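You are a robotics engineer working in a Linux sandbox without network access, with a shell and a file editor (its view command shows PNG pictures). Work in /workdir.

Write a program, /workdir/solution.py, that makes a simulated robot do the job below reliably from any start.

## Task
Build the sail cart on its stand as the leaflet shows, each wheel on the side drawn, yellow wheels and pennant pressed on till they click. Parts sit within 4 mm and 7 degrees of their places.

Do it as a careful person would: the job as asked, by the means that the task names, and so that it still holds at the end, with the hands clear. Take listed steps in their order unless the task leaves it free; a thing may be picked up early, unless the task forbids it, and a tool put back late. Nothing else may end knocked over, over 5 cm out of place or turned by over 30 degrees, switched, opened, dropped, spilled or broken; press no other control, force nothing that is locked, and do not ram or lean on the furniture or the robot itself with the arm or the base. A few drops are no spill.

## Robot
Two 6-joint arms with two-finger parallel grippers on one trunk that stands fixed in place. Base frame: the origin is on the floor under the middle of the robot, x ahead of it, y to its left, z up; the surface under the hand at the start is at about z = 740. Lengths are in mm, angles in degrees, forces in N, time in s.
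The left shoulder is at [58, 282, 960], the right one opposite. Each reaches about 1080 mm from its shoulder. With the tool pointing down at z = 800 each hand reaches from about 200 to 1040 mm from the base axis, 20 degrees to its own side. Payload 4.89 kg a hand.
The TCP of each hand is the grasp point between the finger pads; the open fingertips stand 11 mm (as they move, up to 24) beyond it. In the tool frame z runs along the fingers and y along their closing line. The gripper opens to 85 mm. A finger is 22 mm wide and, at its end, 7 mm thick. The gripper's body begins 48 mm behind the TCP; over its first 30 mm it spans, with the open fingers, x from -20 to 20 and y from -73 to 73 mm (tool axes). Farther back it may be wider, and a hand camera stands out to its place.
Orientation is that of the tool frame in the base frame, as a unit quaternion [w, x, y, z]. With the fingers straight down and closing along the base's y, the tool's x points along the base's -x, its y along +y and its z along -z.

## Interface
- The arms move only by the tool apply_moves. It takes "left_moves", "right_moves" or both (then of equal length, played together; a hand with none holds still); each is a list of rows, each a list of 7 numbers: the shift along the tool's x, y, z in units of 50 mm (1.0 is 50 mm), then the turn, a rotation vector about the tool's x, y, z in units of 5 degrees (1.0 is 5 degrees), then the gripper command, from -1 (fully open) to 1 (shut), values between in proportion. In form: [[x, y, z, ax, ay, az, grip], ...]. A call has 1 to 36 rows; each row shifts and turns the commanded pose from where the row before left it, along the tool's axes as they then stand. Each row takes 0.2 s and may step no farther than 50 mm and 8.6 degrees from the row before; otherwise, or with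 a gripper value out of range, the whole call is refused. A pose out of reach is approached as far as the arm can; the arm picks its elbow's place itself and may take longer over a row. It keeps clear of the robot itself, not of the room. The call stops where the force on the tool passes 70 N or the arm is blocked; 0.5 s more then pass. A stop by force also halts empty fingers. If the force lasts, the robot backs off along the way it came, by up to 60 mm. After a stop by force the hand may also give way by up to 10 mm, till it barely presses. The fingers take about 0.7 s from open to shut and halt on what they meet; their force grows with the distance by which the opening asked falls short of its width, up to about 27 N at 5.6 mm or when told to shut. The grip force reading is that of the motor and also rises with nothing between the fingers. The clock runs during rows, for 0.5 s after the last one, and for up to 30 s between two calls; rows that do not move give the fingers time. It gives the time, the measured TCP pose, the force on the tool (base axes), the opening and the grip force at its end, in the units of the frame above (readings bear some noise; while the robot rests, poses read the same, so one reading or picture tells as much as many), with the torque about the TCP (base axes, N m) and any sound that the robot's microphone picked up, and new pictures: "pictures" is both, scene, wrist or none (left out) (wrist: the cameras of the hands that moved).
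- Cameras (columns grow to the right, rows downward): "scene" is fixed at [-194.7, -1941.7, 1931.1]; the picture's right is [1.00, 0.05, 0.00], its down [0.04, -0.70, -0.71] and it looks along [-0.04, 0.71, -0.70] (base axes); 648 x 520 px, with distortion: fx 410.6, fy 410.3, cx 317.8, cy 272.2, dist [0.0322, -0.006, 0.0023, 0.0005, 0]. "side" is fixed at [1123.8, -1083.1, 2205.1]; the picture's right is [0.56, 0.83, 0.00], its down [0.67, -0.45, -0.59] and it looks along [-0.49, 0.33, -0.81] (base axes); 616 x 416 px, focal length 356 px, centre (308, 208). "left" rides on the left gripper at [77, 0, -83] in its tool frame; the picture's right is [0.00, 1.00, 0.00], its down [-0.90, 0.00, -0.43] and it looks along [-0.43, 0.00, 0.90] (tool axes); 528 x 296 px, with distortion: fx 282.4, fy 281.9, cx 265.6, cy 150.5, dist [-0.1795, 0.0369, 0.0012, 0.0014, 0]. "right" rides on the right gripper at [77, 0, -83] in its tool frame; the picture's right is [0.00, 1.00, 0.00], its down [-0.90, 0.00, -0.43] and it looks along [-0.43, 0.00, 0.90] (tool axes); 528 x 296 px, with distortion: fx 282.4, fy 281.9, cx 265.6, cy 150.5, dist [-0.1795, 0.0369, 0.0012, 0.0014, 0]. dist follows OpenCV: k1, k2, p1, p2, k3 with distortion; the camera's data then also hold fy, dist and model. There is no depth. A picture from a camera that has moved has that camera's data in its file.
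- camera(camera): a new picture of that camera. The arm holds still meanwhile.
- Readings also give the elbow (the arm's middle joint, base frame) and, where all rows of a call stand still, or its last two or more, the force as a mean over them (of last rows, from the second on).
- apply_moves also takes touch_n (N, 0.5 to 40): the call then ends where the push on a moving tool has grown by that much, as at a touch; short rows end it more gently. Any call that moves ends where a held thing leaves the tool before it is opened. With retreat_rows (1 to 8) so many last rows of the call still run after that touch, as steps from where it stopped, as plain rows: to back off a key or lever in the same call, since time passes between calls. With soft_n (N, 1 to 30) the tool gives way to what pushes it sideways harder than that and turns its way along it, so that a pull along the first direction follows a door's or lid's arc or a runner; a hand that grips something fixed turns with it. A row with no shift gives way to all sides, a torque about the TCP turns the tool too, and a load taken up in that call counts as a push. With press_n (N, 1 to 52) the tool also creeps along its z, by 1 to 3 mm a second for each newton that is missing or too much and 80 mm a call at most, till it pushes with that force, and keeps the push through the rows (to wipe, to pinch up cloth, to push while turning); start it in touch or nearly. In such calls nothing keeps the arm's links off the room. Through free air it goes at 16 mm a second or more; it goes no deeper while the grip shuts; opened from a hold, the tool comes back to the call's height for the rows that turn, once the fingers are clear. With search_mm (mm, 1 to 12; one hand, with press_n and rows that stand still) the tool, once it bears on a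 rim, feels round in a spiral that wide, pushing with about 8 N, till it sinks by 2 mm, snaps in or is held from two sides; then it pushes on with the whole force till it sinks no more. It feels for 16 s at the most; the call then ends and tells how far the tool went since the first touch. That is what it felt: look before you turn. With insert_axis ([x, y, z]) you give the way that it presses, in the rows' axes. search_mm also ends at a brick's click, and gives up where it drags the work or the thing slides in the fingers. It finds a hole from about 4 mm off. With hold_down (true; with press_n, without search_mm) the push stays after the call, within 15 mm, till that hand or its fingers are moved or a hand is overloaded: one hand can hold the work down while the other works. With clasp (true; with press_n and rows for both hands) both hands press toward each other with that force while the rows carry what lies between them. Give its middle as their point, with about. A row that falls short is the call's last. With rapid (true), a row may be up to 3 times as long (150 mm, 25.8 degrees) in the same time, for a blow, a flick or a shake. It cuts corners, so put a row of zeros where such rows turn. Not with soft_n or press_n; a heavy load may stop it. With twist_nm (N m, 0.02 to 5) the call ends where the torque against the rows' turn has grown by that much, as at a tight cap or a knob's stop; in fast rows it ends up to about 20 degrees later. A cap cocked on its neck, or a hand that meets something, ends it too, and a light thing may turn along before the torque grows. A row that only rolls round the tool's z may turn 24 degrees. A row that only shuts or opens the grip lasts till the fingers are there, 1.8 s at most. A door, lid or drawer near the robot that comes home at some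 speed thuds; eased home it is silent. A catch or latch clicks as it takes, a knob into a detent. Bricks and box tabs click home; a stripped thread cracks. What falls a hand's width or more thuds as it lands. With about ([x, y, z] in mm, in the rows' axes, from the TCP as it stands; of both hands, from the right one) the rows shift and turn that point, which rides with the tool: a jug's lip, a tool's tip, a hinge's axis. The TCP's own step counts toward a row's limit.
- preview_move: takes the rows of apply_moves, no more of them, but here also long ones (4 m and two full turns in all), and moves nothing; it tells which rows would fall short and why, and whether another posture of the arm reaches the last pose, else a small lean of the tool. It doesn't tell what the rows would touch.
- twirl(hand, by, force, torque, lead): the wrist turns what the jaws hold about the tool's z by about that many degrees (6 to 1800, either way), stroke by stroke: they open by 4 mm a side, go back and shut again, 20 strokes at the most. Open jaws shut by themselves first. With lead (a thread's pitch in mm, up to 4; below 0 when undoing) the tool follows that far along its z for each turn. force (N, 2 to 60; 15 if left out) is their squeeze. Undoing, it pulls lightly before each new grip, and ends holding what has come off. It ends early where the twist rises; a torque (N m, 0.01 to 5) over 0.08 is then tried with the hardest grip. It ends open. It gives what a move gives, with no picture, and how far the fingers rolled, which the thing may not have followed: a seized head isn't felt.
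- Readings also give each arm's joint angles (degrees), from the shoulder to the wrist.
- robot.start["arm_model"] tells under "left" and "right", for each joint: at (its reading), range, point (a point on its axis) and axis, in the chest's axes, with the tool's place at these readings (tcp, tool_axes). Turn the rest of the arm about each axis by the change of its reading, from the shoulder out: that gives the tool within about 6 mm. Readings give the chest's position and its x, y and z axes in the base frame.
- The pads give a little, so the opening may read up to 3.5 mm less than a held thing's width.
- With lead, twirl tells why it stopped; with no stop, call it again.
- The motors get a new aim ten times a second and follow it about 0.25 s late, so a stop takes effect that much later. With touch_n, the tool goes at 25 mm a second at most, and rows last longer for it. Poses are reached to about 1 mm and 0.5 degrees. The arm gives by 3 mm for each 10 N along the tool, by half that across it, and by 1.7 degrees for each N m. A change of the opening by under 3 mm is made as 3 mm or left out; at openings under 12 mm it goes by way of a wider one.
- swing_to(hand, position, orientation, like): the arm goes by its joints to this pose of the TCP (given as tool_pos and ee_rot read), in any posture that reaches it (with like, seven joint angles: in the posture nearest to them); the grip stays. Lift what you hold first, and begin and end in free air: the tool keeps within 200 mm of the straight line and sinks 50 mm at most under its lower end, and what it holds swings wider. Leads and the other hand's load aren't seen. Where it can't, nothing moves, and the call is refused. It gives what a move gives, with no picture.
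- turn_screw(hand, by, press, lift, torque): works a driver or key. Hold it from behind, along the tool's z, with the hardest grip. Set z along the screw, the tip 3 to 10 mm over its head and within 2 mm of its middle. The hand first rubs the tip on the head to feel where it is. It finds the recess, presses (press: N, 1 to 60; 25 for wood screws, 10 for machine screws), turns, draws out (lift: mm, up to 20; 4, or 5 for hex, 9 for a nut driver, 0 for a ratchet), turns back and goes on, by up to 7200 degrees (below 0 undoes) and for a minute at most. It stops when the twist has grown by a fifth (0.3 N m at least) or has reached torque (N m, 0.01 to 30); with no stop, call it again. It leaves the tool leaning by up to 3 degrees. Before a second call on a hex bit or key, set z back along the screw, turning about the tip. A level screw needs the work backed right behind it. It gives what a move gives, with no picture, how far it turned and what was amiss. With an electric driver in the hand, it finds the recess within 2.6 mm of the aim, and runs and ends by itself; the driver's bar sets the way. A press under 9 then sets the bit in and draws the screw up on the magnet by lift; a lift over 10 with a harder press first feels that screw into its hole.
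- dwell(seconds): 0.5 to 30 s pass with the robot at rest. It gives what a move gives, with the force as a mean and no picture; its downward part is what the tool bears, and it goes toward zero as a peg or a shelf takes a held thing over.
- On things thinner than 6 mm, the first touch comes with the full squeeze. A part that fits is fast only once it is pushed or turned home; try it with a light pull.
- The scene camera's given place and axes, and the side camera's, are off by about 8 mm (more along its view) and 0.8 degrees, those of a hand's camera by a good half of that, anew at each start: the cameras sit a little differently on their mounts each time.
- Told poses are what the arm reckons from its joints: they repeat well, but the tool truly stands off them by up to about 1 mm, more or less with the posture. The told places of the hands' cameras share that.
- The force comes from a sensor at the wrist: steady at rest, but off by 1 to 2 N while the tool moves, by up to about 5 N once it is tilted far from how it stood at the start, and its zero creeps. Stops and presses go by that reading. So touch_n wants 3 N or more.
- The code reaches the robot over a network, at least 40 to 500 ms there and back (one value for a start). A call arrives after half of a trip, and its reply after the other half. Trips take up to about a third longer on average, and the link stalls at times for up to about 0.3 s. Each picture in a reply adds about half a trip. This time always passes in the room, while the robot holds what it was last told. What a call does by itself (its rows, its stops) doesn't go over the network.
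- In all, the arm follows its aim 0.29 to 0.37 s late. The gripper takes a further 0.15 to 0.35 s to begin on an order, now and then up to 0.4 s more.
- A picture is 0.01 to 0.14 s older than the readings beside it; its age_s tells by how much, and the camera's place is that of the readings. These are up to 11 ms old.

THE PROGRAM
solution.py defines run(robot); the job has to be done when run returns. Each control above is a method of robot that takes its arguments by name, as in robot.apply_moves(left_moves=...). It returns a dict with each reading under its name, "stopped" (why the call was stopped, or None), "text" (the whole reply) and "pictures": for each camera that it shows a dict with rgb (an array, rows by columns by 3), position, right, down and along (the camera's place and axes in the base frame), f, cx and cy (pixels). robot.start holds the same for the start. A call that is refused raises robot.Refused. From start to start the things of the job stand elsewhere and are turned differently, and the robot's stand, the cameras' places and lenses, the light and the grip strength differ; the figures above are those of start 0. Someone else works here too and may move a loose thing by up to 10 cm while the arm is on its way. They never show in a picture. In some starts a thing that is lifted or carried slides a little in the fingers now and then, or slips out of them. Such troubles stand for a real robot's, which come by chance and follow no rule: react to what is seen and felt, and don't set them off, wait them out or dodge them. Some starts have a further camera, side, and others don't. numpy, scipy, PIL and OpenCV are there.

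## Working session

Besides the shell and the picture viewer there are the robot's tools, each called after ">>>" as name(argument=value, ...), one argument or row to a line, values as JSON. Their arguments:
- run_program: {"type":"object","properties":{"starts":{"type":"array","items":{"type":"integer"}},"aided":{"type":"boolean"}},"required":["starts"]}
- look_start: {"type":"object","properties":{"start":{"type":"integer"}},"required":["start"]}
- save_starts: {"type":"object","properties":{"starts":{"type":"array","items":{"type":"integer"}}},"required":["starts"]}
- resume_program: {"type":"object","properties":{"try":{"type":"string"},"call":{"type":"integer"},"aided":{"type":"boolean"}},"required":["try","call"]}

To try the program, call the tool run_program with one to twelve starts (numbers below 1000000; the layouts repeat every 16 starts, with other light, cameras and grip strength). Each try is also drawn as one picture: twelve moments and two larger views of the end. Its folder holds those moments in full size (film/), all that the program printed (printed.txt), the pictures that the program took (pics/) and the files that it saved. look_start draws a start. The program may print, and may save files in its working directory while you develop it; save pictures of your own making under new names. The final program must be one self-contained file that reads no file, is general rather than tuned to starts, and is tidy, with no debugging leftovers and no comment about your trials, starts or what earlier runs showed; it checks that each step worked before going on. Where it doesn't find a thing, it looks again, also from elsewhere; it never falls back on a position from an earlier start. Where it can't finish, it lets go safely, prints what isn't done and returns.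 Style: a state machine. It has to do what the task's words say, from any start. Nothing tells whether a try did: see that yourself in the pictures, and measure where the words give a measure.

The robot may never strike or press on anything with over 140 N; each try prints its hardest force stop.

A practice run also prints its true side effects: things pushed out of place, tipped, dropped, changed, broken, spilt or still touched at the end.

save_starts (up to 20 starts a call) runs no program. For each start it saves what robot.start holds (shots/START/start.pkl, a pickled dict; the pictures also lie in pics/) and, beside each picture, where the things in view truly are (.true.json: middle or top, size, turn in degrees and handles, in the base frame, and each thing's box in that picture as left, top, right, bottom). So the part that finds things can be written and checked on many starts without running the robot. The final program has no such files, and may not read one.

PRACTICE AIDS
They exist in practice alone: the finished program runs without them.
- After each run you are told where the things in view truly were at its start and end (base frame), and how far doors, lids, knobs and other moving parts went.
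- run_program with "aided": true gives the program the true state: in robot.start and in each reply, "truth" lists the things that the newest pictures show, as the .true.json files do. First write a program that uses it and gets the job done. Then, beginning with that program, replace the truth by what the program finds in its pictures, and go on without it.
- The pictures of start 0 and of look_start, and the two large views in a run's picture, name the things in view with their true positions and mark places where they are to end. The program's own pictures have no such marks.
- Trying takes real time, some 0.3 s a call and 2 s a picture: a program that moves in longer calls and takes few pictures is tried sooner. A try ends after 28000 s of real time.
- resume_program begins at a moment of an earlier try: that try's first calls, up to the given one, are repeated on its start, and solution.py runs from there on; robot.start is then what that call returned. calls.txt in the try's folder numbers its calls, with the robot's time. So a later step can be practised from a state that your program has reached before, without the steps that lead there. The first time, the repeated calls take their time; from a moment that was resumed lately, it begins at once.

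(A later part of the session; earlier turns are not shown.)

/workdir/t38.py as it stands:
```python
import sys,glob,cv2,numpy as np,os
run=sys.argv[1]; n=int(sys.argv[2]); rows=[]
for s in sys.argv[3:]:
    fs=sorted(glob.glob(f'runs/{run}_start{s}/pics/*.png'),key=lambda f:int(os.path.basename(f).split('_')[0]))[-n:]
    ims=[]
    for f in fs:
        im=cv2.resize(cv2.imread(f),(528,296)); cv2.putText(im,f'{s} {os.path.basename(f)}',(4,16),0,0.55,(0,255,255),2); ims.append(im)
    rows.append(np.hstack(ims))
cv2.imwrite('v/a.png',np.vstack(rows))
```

View /workdir/v/a.png

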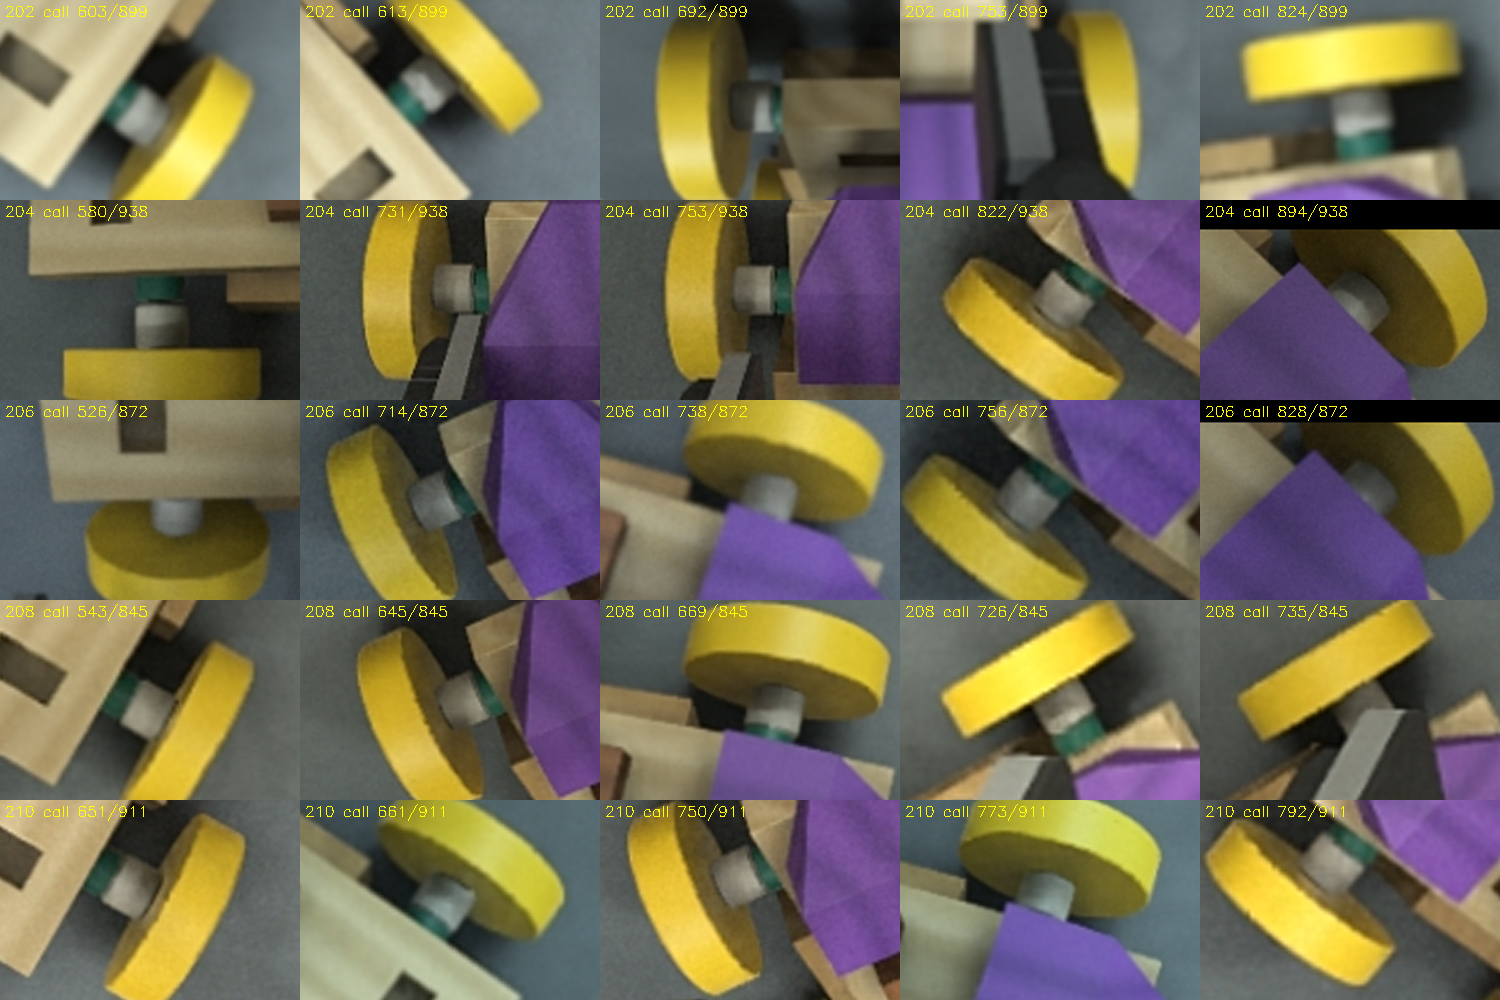

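>>> run_program(
  starts=[212,213,214,215,7016,7033,7050,7067,7084,7101,7118,7135],
)

```text
start 212: the program ran to its end; ended at 1451 s after 765 calls; force stops 0; side effects: none; picture: runs/025_start212/film.png
truly, at the start (base frame, mm): wheel axle middle [765.0, 349.0, 803.0], turned 53.0 degrees; axle bead middle [770.0, 418.0, 757.0], turned 18.0 degrees; wheel axle middle [489.0, 78.0, 803.0], turned 99.0 degrees; cart mast middle [725.0, -95.0, 840.0], turned -90.0 degrees; striped sail middle [696.0, -215.0, 811.0], turned 180.0 degrees; cart seat middle [737.0, -35.0, 774.0], turned -139.0 degrees; cart nose middle [632.0, -216.0, 764.0], turned 92.0 degrees; cart wheel middle [661.0, 222.0, 757.0], turned -86.0 degrees; cart wheel middle [754.0, 98.0, 757.0], turned 120.0 degrees; mast pennant middle [759.0, -242.0, 756.0], turned 98.0 degrees
truly, at the end (base frame, mm): wheel axle middle [624.0, 156.0, 780.0], turned 90.0 degrees; wheel axle middle [623.0, 35.0, 780.0], turned 90.0 degrees; axle bead middle [661.0, 155.0, 780.0], turned 90.0 degrees; cart mast middle [625.0, 78.0, 878.0], turned -91.0 degrees; striped sail middle [625.0, 78.0, 897.0], turned -91.0 degrees; cart seat middle [625.0, 149.0, 813.0], turned -90.0 degrees; cart nose middle [625.0, 18.0, 803.0], turned -91.0 degrees; cart wheel middle [671.0, 35.0, 780.0], turned 90.0 degrees; cart wheel middle [673.0, 155.0, 780.0], turned 90.0 degrees; mast pennant middle [625.0, 65.0, 968.0], turned -91.0 degrees

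start 213: the program ran to its end; ended at 1879 s after 883 calls; force stops 0; side effects: none; picture: runs/025_start213/film.png
truly, at the start (base frame, mm): wheel axle middle [532.0, 322.0, 797.0], turned -117.0 degrees; axle bead middle [888.0, 275.0, 757.0], turned 99.0 degrees; wheel axle middle [772.0, 237.0, 803.0], turned 123.0 degrees; axle bead middle [690.0, 218.0, 757.0], turned 64.0 degrees; cart mast middle [825.0, -145.0, 840.0], turned -90.0 degrees; striped sail middle [796.0, -265.0, 811.0], turned 180.0 degrees; cart seat middle [559.0, 21.0, 774.0], turned -34.0 degrees; cart nose middle [844.0, -265.0, 764.0], turned 88.0 degrees; cart wheel middle [831.0, 29.0, 757.0], turned -173.0 degrees; cart wheel middle [863.0, 407.0, 757.0], turned 73.0 degrees; mast pennant middle [606.0, -310.0, 756.0], turned -34.0 degrees; cart chassis middle [725.0, 45.0, 793.0], turned -90.0 degrees
truly, at the end (base frame, mm): wheel axle middle [723.0, 105.0, 780.0], turned 90.0 degrees; axle bead middle [760.0, 105.0, 780.0], turned -90.0 degrees; wheel axle middle [723.0, -15.0, 780.0], turned -90.0 degrees; axle bead middle [759.0, -15.0, 780.0], turned -90.0 degrees; cart mast middle [725.0, 27.0, 878.0], turned -90.0 degrees; striped sail middle [724.0, 28.0, 897.0], turned -90.0 degrees; cart seat middle [725.0, 98.0, 813.0], turned -90.0 degrees; cart nose middle [724.0, -32.0, 803.0], turned -91.0 degrees; cart wheel middle [772.0, -15.0, 780.0], turned 90.0 degrees; cart wheel middle [772.0, 105.0, 780.0], turned -90.0 degrees; mast pennant middle [725.0, 14.0, 968.0], turned -89.0 degrees
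truly, parts that move: brown mailer front wall turns from 90 (shut) to 0 (open) degrees: 0 at the start, 0 to 0 on the way, 0 at the end

start 214: the program ran to its end; ended at 1387 s after 757 calls; force stops 0; side effects: none; picture: runs/025_start214/film.png
truly, at the start (base frame, mm): wheel axle middle [596.0, 480.0, 803.0], turned -91.0 degrees; axle bead middle [804.0, 429.0, 757.0], turned 141.0 degrees; wheel axle middle [723.0, 256.0, 803.0], turned -156.0 degrees; axle bead middle [691.0, 425.0, 757.0], turned 148.0 degrees; cart mast middle [825.0, -95.0, 840.0], turned -90.0 degrees; striped sail middle [796.0, -215.0, 811.0], turned 180.0 degrees; cart seat middle [747.0, -104.0, 774.0], turned 151.0 degrees; cart nose middle [597.0, -229.0, 764.0], turned -53.0 degrees; cart wheel middle [882.0, 410.0, 757.0], turned -45.0 degrees; cart wheel middle [563.0, 159.0, 757.0], turned -166.0 degrees; mast pennant middle [852.0, -162.0, 756.0], turned -9.0 degrees; cart chassis middle [725.0, 95.0, 793.0], turned -90.0 degrees; sail cart board middle [725.0, 95.0, 766.0], turned -90.0 degrees
truly, at the end (base frame, mm): wheel axle middle [724.0, 156.0, 780.0], turned 90.0 degrees; axle bead middle [760.0, 156.0, 780.0], turned -90.0 degrees; wheel axle middle [723.0, 36.0, 780.0], turned 90.0 degrees; axle bead middle [760.0, 36.0, 780.0], turned -90.0 degrees; cart mast middle [726.0, 78.0, 878.0], turned -90.0 degrees; striped sail middle [725.0, 79.0, 897.0], turned -90.0 degrees; cart seat middle [725.0, 149.0, 813.0], turned -90.0 degrees; cart nose middle [725.0, 19.0, 803.0], turned -91.0 degrees; cart wheel middle [773.0, 156.0, 780.0], turned 89.0 degrees; cart wheel middle [772.0, 36.0, 780.0], turned -90.0 degrees;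 mast pennant middle [725.0, 65.0, 968.0], turned -90.0 degrees

start 215: the program ran to its end; ended at 1523 s after 822 calls; force stops 0; side effects: none; picture: runs/025_start215/film.png
truly, at the start (base frame, mm): wheel axle middle [763.0, 116.0, 803.0], turned 36.0 degrees; axle bead middle [733.0, 445.0, 746.0], turned -149.0 degrees; wheel axle middle [548.0, 8.0, 803.0], turned 39.0 degrees; axle bead middle [595.0, 250.0, 757.0], turned -79.0 degrees; cart mast middle [775.0, -195.0, 840.0], turned -90.0 degrees; striped sail middle [746.0, -315.0, 811.0], turned -180.0 degrees; cart seat middle [512.0, -351.0, 774.0], turned -17.0 degrees; cart nose middle [563.0, -263.0, 765.0], turned -29.0 degrees; cart wheel middle [607.0, 372.0, 757.0], turned -105.0 degrees; cart wheel middle [531.0, 334.0, 757.0], turned 14.0 degrees; mast pennant middle [672.0, -277.0, 756.0], turned 41.0 degrees; cart chassis middle [675.0, -5.0, 793.0], turned -90.0 degrees; sail cart board middle [675.0, -5.0, 766.0], turned -90.0 degrees
truly, at the end (base frame, mm): wheel axle middle [674.0, -64.0, 780.0], turned 90.0 degrees; axle bead middle [710.0, 56.0, 780.0], turned -90.0 degrees; wheel axle middle [673.0, 56.0, 780.0], turned -90.0 degrees; axle bead middle [710.0, -64.0, 780.0], turned -90.0 degrees; cart mast middle [676.0, -22.0, 878.0], turned -90.0 degrees; striped sail middle [676.0, -21.0, 897.0], turned -89.0 degrees; cart seat middle [675.0, 49.0, 813.0], turned -90.0 degrees; cart nose middle [675.0, -81.0, 803.0], turned -90.0 degrees; cart wheel middle [723.0, -64.0, 780.0], turned -90.0 degrees; cart wheel middle [722.0, 56.0, 780.0], turned -90.0 degrees; mast pennant middle [676.0, -34.0, 968.0], turned -90.0 degrees
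carry: stopped in row 10 (left hand): the force on the tool changed by as much as was asked; the commanded pose now lies on the row's line, as far along as the tool got
carry: the bead left the fingers
carry: the pennant left the fingers

start 7016: the program ran to its end; ended at 1577 s after 874 calls; force stops 0; side effects: none; picture: runs/025_start7016/film.png
truly, at the start (base frame, mm): wheel axle middle [531.0, 265.0, 803.0], turned -46.0 degrees; axle bead middle [612.0, 270.0, 757.0], turned 128.0 degrees; wheel axle middle [642.0, 328.0, 803.0], turned -19.0 degrees; axle bead middle [694.0, 108.0, 757.0], turned -64.0 degrees; cart mast middle [775.0, -195.0, 840.0], turned -90.0 degrees; striped sail middle [746.0, -315.0, 811.0], turned 180.0 degrees; cart seat middle [793.0, -63.0, 774.0], turned -91.0 degrees; cart nose middle [812.0, -289.0, 764.0], turned 64.0 degrees; cart wheel middle [751.0, 11.0, 757.0], turned 25.0 degrees; cart wheel middle [754.0, 411.0, 757.0], turned -35.0 degrees; mast pennant middle [786.0, -375.0, 756.0], turned -28.0 degrees; cart chassis middle [675.0, -5.0, 793.0], turned -90.0 degrees; sail cart board middle [675.0, -5.0, 766.0], turned -90.0 degrees
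truly, at the end (base frame, mm): wheel axle middle [674.0, 54.0, 780.0], turned 90.0 degrees; axle bead middle [710.0, 54.0, 780.0], turned -90.0 degrees; wheel axle middle [674.0, -66.0, 780.0], turned 90.0 degrees; axle bead middle [710.0, -66.0, 780.0], turned -90.0 degrees; cart mast middle [676.0, -23.0, 878.0], turned -90.0 degrees; striped sail middle [676.0, -23.0, 897.0], turned -90.0 degrees; cart seat middle [675.0, 47.0, 813.0], turned -90.0 degrees; cart nose middle [675.0, -82.0, 803.0], turned -90.0 degrees; cart wheel middle [722.0, -66.0, 780.0], turned 90.0 degrees; cart wheel middle [722.0, 54.0, 780.0], turned -90.0 degrees; mast pennant middle [675.0, -36.0, 968.0], turned -90.0 degrees
carry: the nose left the fingers

start 7033: the program ran to its end; ended at 1505 s after 757 calls; force stops 0; side effects: none; picture: runs/025_start7033/film.png
truly, at the start (base frame, mm): wheel axle middle [531.0, 134.0, 797.0], turned -87.0 degrees; axle bead middle [869.0, 167.0, 757.0], turned -94.0 degrees; wheel axle middle [614.0, -9.0, 803.0], turned 37.0 degrees; axle bead middle [836.0, 231.0, 757.0], turned -179.0 degrees; cart mast middle [825.0, -95.0, 840.0], turned -90.0 degrees; striped sail middle [796.0, -215.0, 811.0], turned 180.0 degrees; cart seat middle [829.0, 105.0, 774.0], turned 93.0 degrees; cart nose middle [671.0, -201.0, 765.0], turned -152.0 degrees; cart wheel middle [653.0, 480.0, 757.0], turned 45.0 degrees; cart wheel middle [755.0, 291.0, 757.0], turned 157.0 degrees; mast pennant middle [867.0, -244.0, 756.0], turned 91.0 degrees; cart chassis middle [725.0, 95.0, 793.0], turned -90.0 degrees
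truly, at the end (base frame, mm): wheel axle middle [722.0, 155.0, 780.0], turned 90.0 degrees; axle bead middle [759.0, 155.0, 780.0], turned 90.0 degrees; wheel axle middle [723.0, 35.0, 780.0], turned 90.0 degrees; axle bead middle [759.0, 35.0, 780.0], turned 90.0 degrees; cart mast middle [725.0, 77.0, 878.0], turned -90.0 degrees; striped sail middle [725.0, 78.0, 897.0], turned -90.0 degrees; cart seat middle [724.0, 148.0, 813.0], turned -90.0 degrees; cart nose middle [725.0, 18.0, 803.0], turned -90.0 degrees; cart wheel middle [771.0, 155.0, 780.0], turned 90.0 degrees; cart wheel middle [771.0, 35.0, 780.0], turned -90.0 degrees; mast pennant middle [724.0, 65.0, 968.0], turned -90.0 degrees

start 7050: the program ran to its end; ended at 1895 s after 853 calls; force stops 0; side effects: none; picture: runs/025_start7050/film.png
truly, at the start (base frame, mm): wheel axle middle [764.0, 517.0, 803.0], turned 76.0 degrees; axle bead middle [766.0, 399.0, 757.0], turned -59.0 degrees; wheel axle middle [879.0, 477.0, 803.0], turned 70.0 degrees; axle bead middle [839.0, 383.0, 757.0], turned -168.0 degrees; cart mast middle [875.0, -45.0, 840.0], turned -90.0 degrees; striped sail middle [846.0, -165.0, 811.0], turned 180.0 degrees; cart seat middle [655.0, -19.0, 774.0], turned -100.0 degrees; cart nose middle [650.0, -157.0, 764.0], turned -99.0 degrees; cart wheel middle [822.0, 312.0, 757.0], turned 157.0 degrees; cart wheel middle [845.0, 170.0, 757.0], turned -109.0 degrees; mast pennant middle [660.0, -211.0, 756.0], turned 18.0 degrees; cart chassis middle [775.0, 145.0, 793.0], turned -90.0 degrees; sail cart board middle [775.0, 145.0, 766.0], turned -90.0 degrees
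truly, at the end (base frame, mm): wheel axle middle [772.0, 84.0, 780.0], turned -91.0 degrees; axle bead middle [811.0, 204.0, 780.0], turned 89.0 degrees; wheel axle middle [774.0, 204.0, 780.0], turned 89.0 degrees; cart mast middle [775.0, 126.0, 878.0], turned -90.0 degrees; striped sail middle [775.0, 127.0, 897.0], turned -90.0 degrees; cart seat middle [775.0, 197.0, 813.0], turned -91.0 degrees; cart nose middle [774.0, 67.0, 803.0], turned -91.0 degrees; cart wheel middle [821.0, 84.0, 780.0], turned 89.0 degrees; cart wheel middle [823.0, 204.0, 780.0], turned -91.0 degrees; mast pennant middle [774.0, 114.0, 968.0], turned -91.0 degrees
hand_over: the bead has shifted in the hand

start 7067: the program ran to its end; ended at 1565 s after 820 calls; force stops 0; side effects: none; picture: runs/025_start7067/film.png
truly, at the start (base frame, mm): wheel axle middle [685.0, 330.0, 803.0], turned 16.0 degrees; axle bead middle [699.0, 249.0, 757.0], turned 3.0 degrees; wheel axle middle [592.0, 61.0, 803.0], turned 115.0 degrees; axle bead middle [591.0, 207.0, 757.0], turned 171.0 degrees; cart mast middle [825.0, -195.0, 840.0], turned -90.0 degrees; striped sail middle [796.0, -315.0, 811.0], turned 180.0 degrees; cart seat middle [592.0, -37.0, 774.0], turned 29.0 degrees; cart nose middle [567.0, -375.0, 764.0], turned -143.0 degrees; cart wheel middle [884.0, 328.0, 757.0], turned 132.0 degrees; cart wheel middle [842.0, -122.0, 757.0], turned 166.0 degrees; mast pennant middle [700.0, -340.0, 756.0], turned -136.0 degrees; cart chassis middle [725.0, -5.0, 793.0], turned -90.0 degrees; sail cart board middle [725.0, -5.0, 766.0], turned -90.0 degrees
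truly, at the end (base frame, mm): wheel axle middle [722.0, -66.0, 780.0], turned 90.0 degrees; wheel axle middle [724.0, 54.0, 780.0], turned 90.0 degrees; axle bead middle [760.0, 53.0, 780.0], turned 90.0 degrees; cart mast middle [725.0, -24.0, 878.0], turned -90.0 degrees; striped sail middle [724.0, -24.0, 897.0], turned -90.0 degrees; cart seat middle [725.0, 46.0, 813.0], turned -90.0 degrees; cart nose middle [724.0, -83.0, 803.0], turned -91.0 degrees; cart wheel middle [773.0, 53.0, 780.0], turned -90.0 degrees; cart wheel middle [771.0, -67.0, 780.0], turned -90.0 degrees
truly, parts that move: brown mailer front wall turns from 90 (shut) to 0 (open) degrees: 0 at the start, 0 to 0 on the way, 0 at the end

start 7084: the program ran to its end; ended at 1468 s after 777 calls; force stops 0; side effects: none; picture: runs/025_start7084/film.png
truly, at the start (base frame, mm): wheel axle middle [697.0, 192.0, 803.0], turned -174.0 degrees; axle bead middle [731.0, 444.0, 757.0], turned -26.0 degrees; wheel axle middle [545.0, 167.0, 803.0], turned -60.0 degrees; axle bead middle [742.0, 405.0, 757.0], turned 36.0 degrees; cart mast middle [775.0, -145.0, 840.0], turned -90.0 degrees; striped sail middle [746.0, -265.0, 811.0], turned -180.0 degrees; cart seat middle [571.0, -109.0, 775.0], turned -73.0 degrees; cart nose middle [542.0, -319.0, 764.0], turned 177.0 degrees; cart wheel middle [540.0, 321.0, 757.0], turned -150.0 degrees; cart wheel middle [816.0, 196.0, 757.0], turned 178.0 degrees; mast pennant middle [813.0, -222.0, 756.0], turned -119.0 degrees; cart chassis middle [675.0, 45.0, 793.0], turned -90.0 degrees; sail cart board middle [675.0, 45.0, 766.0], turned -90.0 degrees
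truly, at the end (base frame, mm): wheel axle middle [673.0, -15.0, 780.0], turned 90.0 degrees; wheel axle middle [673.0, 105.0, 780.0], turned 90.0 degrees; axle bead middle [709.0, 105.0, 780.0], turned 90.0 degrees; cart mast middle [674.0, 27.0, 878.0], turned -91.0 degrees; striped sail middle [674.0, 27.0, 897.0], turned -91.0 degrees; cart seat middle [674.0, 98.0, 813.0], turned -90.0 degrees; cart nose middle [674.0, -32.0, 803.0], turned -90.0 degrees; cart wheel middle [721.0, 105.0, 780.0], turned 90.0 degrees; cart wheel middle [721.0, -15.0, 780.0], turned 90.0 degrees; mast pennant middle [674.0, 14.0, 968.0], turned -90.0 degrees
truly, parts that move: brown mailer front wall turns from 90 (shut) to 0 (open) degrees: 0 at the start, 0 to 0 on the way, 0 at the end

start 7101: the program ran to its end; ended at 1495 s after 760 calls; force stops 0; side effects: none; picture: runs/025_start7101/film.png
truly, at the start (base frame, mm): wheel axle middle [762.0, 242.0, 803.0], turned -8.0 degrees; axle bead middle [668.0, 405.0, 757.0], turned 61.0 degrees; wheel axle middle [824.0, 128.0, 803.0], turned -28.0 degrees; axle bead middle [738.0, 145.0, 757.0], turned -116.0 degrees; cart mast middle [825.0, -145.0, 840.0], turned -90.0 degrees; striped sail middle [796.0, -265.0, 811.0], turned 180.0 degrees; cart seat middle [729.0, -137.0, 774.0], turned 130.0 degrees; cart nose middle [637.0, -287.0, 764.0], turned 55.0 degrees; cart wheel middle [689.0, 321.0, 757.0], turned 8.0 degrees; cart wheel middle [592.0, 101.0, 757.0], turned 98.0 degrees; mast pennant middle [560.0, -171.0, 755.0], turned -112.0 degrees; cart chassis middle [725.0, 45.0, 793.0], turned -90.0 degrees; sail cart board middle [725.0, 45.0, 766.0], turned -90.0 degrees
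truly, at the end (base frame, mm): wheel axle middle [723.0, -16.0, 780.0], turned 90.0 degrees; wheel axle middle [724.0, 104.0, 780.0], turned 90.0 degrees; cart mast middle [726.0, 26.0, 878.0], turned -90.0 degrees; striped sail middle [726.0, 27.0, 897.0], turned -90.0 degrees; cart seat middle [725.0, 97.0, 813.0], turned -90.0 degrees; cart nose middle [725.0, -33.0, 803.0], turned -90.0 degrees; cart wheel middle [772.0, -16.0, 780.0], turned 90.0 degrees; cart wheel middle [772.0, 104.0, 780.0], turned 90.0 degrees; mast pennant middle [726.0, 13.0, 968.0], turned -90.0 degrees

start 7118: the program ran to its end; ended at 1609 s after 811 calls; force stops 0; side effects: none; picture: runs/025_start7118/film.png
truly, at the start (base frame, mm): wheel axle middle [593.0, 265.0, 803.0], turned -162.0 degrees; axle bead middle [545.0, 344.0, 746.0], turned -128.0 degrees; wheel axle middle [560.0, 49.0, 803.0], turned -15.0 degrees; axle bead middle [758.0, 536.0, 746.0], turned 1.0 degrees; cart mast middle [825.0, -95.0, 840.0], turned -90.0 degrees; striped sail middle [796.0, -215.0, 811.0], turned 180.0 degrees; cart seat middle [694.0, -96.0, 774.0], turned -111.0 degrees; cart nose middle [578.0, -171.0, 764.0], turned -101.0 degrees; cart wheel middle [844.0, 209.0, 757.0], turned -144.0 degrees; cart wheel middle [698.0, 502.0, 757.0], turned 44.0 degrees; mast pennant middle [846.0, -249.0, 756.0], turned 100.0 degrees; cart chassis middle [725.0, 95.0, 793.0], turned -90.0 degrees; sail cart board middle [725.0, 95.0, 766.0], turned -90.0 degrees
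truly, at the end (base frame, mm): wheel axle middle [724.0, 155.0, 780.0], turned -90.0 degrees; axle bead middle [759.0, 35.0, 780.0], turned 90.0 degrees; wheel axle middle [723.0, 35.0, 780.0], turned 90.0 degrees; axle bead middle [760.0, 155.0, 780.0], turned -90.0 degrees; cart mast middle [726.0, 77.0, 878.0], turned -90.0 degrees; striped sail middle [726.0, 78.0, 897.0], turned -90.0 degrees; cart seat middle [726.0, 148.0, 813.0], turned -90.0 degrees; cart nose middle [725.0, 18.0, 803.0], turned -91.0 degrees; cart wheel middle [772.0, 35.0, 780.0], turned 90.0 degrees; cart wheel middle [773.0, 155.0, 780.0], turned -90.0 degrees; mast pennant middle [725.0, 64.0, 968.0], turned -90.0 degrees

start 7135: the program ran to its end; ended at 1681 s after 876 calls; force stops 0; side effects: none; picture: runs/025_start7135/film.png
truly, at the start (base frame, mm): wheel axle middle [707.0, 152.0, 803.0], turned 110.0 degrees; axle bead middle [422.0, 379.0, 757.0], turned -30.0 degrees; wheel axle middle [652.0, -26.0, 803.0], turned -22.0 degrees; axle bead middle [560.0, 200.0, 757.0], turned 150.0 degrees; cart mast middle [675.0, -145.0, 840.0], turned -90.0 degrees; striped sail middle [646.0, -265.0, 811.0], turned -180.0 degrees; cart seat middle [379.0, -300.0, 765.0], turned 152.0 degrees; cart nose middle [585.0, -297.0, 764.0], turned -70.0 degrees; cart wheel middle [512.0, 435.0, 757.0], turned -39.0 degrees; cart wheel middle [646.0, 420.0, 757.0], turned 151.0 degrees; mast pennant middle [735.0, -198.0, 755.0], turned -11.0 degrees; cart chassis middle [575.0, 45.0, 793.0], turned -90.0 degrees; sail cart board middle [575.0, 45.0, 766.0], turned -90.0 degrees
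truly, at the end (base frame, mm): wheel axle middle [573.0, -15.0, 780.0], turned 90.0 degrees; axle bead middle [610.0, 104.0, 780.0], turned -90.0 degrees; wheel axle middle [573.0, 105.0, 780.0], turned -90.0 degrees; axle bead middle [609.0, -15.0, 780.0], turned -90.0 degrees; cart mast middle [575.0, 27.0, 878.0], turned -90.0 degrees; striped sail middle [575.0, 28.0, 897.0], turned -90.0 degrees; cart seat middle [575.0, 98.0, 813.0], turned -91.0 degrees; cart nose middle [575.0, -32.0, 803.0], turned -90.0 degrees; cart wheel middle [622.0, -15.0, 780.0], turned 90.0 degrees; cart wheel middle [622.0, 105.0, 780.0], turned 90.0 degrees; mast pennant middle [575.0, 14.0, 968.0], turned -90.0 degrees
carry: the yellow wheel left the fingers
carry: the pennant left the fingers
```

```bash
cd /workdir; python3 t38.py 025 3 7067 215; cp v/a.png v/b.png; python3 t39.py 025 212:659,35,780 7050:809,84,780 7067:758,-66,780 7084:709,-15,780 7101:760,-16,780 7101:760,104,780; cmp solution.py runs/025_start7135/solution.py && cmp solution.py runs/024_start200/solution.py && echo same; grep -n "#" solution.py; cat runs/02[45]_*/printed.txt | sort | uniq -c
```

```text
same
16:# ---------------------------------------------------------------- geometry
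218:# ---------------------------------------------------------------- the hand, the board and the parts
269:# The cart's frame lies in the middle of the deck's top, x towards the nose, y to the yellow wheels' side.
390:# ---------------------------------------------------------------- the arms' kinematics
396:# Each link is covered by balls: from and to what share of its length, how many, their radius, and the berth they keep from things.
454:# ---------------------------------------------------------------- pictures, and fitting the models to them
815:# ---------------------------------------------------------------- what is where, and the ways between
1131:# ---------------------------------------------------------------- choosing grasps, hand-overs and places to put things
1384:# ---------------------------------------------------------------- moving and looking
1706:# ---------------------------------------------------------------- the state machine
1745:    # ---- helpers
1874:    # ---- states
      1 carry: stopped in row 10 (left hand): the force on the tool changed by as much as was asked; the commanded pose now lies on the row's line, as far along as the tool got
      3 carry: the bead left the fingers
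      2 carry: the nose left the fingers
      3 carry: the pennant left the fingers
      2 carry: the sail left the fingers
      5 carry: the yellow wheel left the fingers
      1 hand_over: the bead has shifted in the hand
      1 insert: the bead sticks on its way in
      1 insert: the mast does not go in
      1 insert: the pennant does not go in
      2 nudge: no way to take the bead
      1 pick: no free way for the left hand
      1 pick: the bead is not between the fingers
      3 pick: the left hand fell short
```

View /workdir/v/a.png

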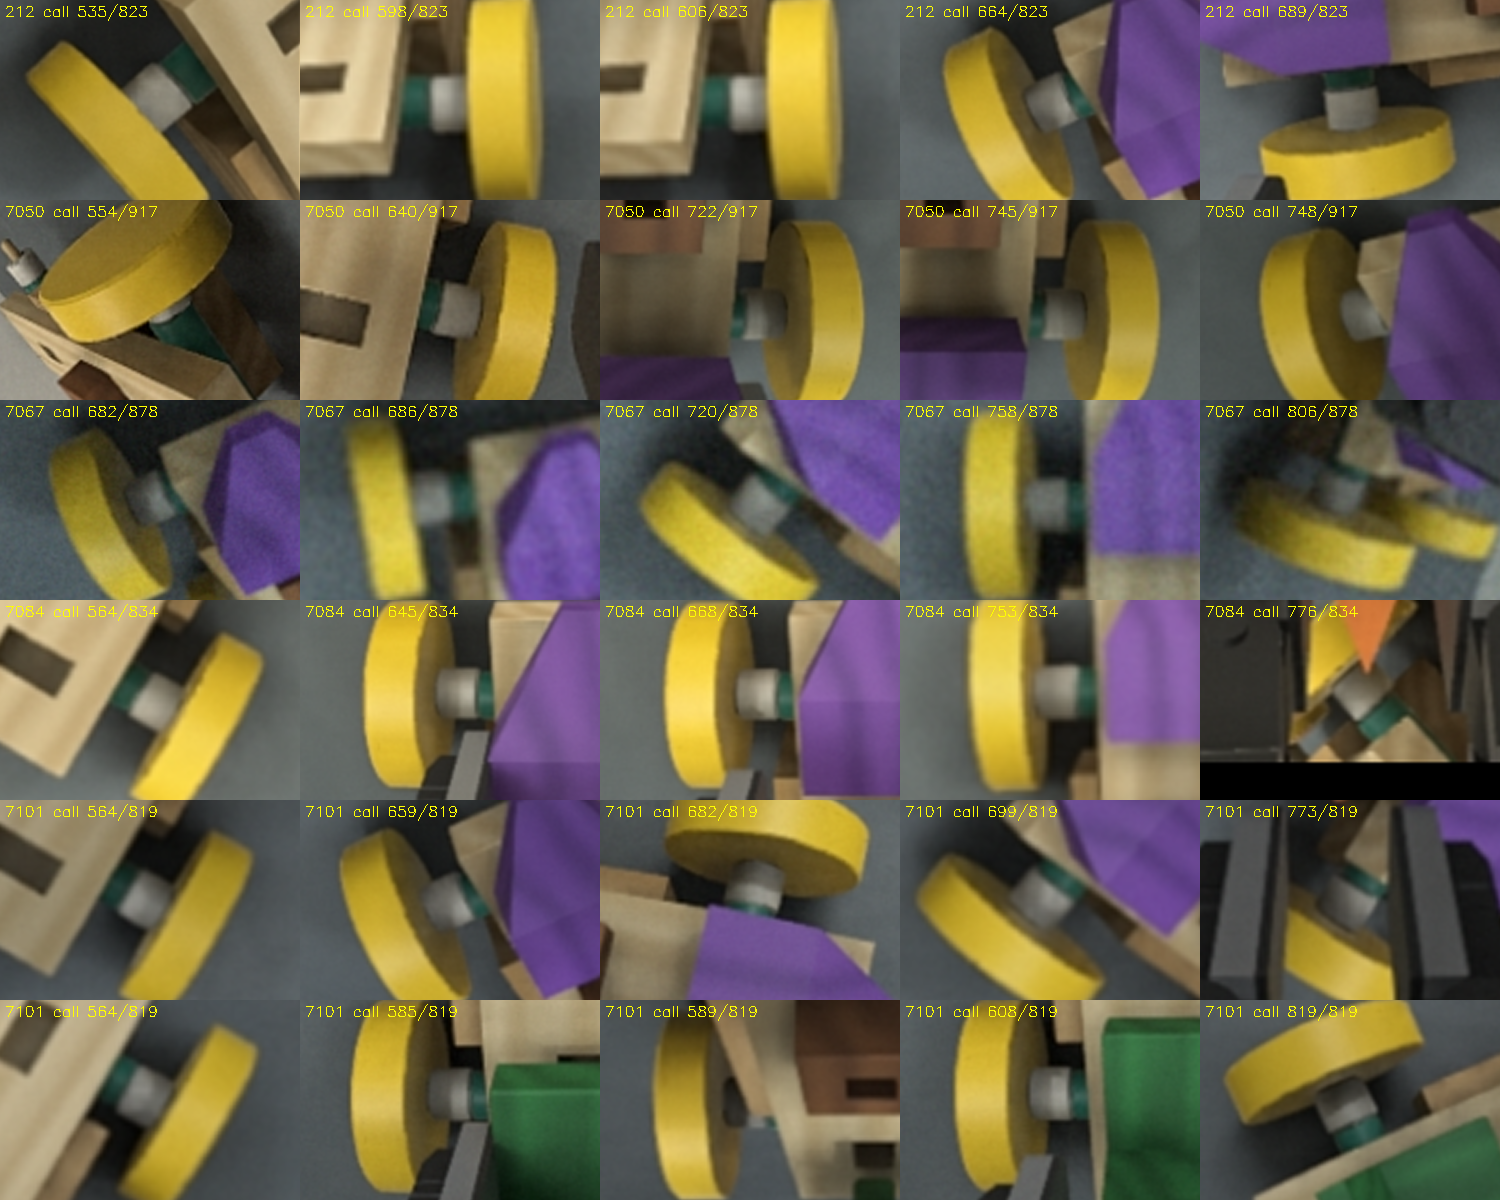

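View /workdir/v/b.png

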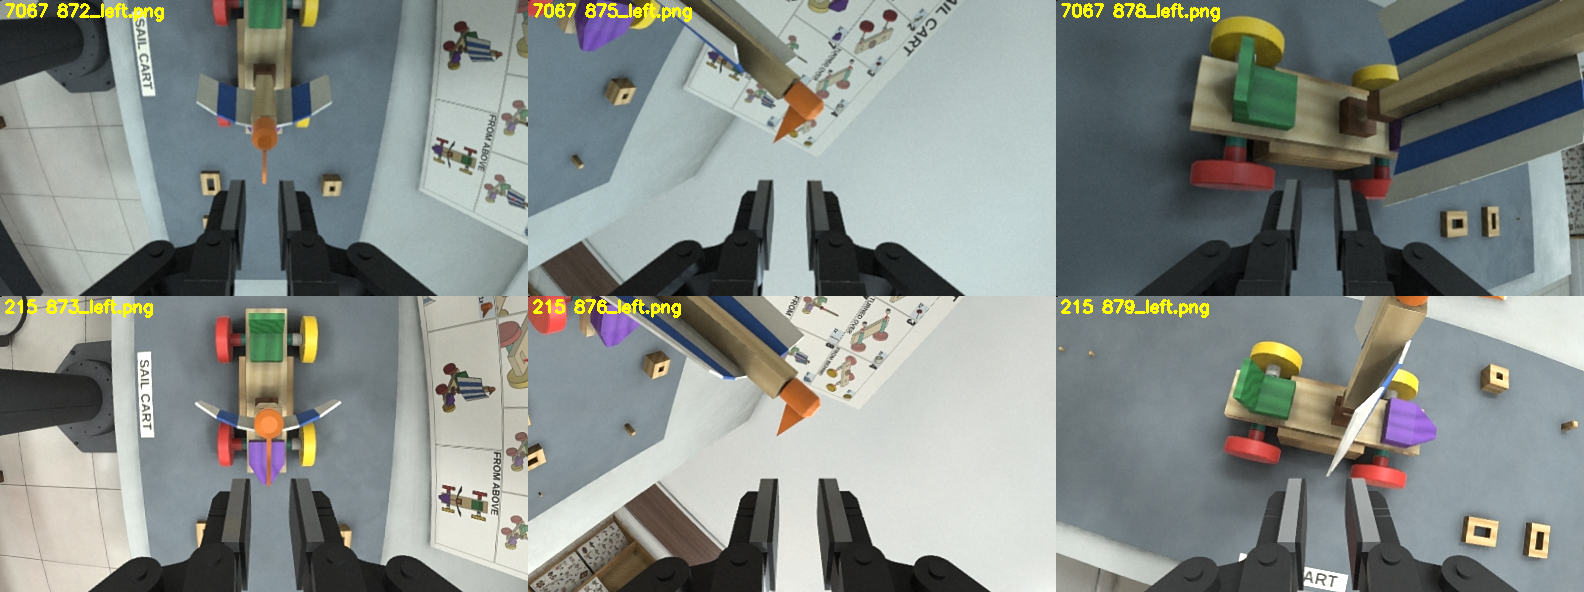

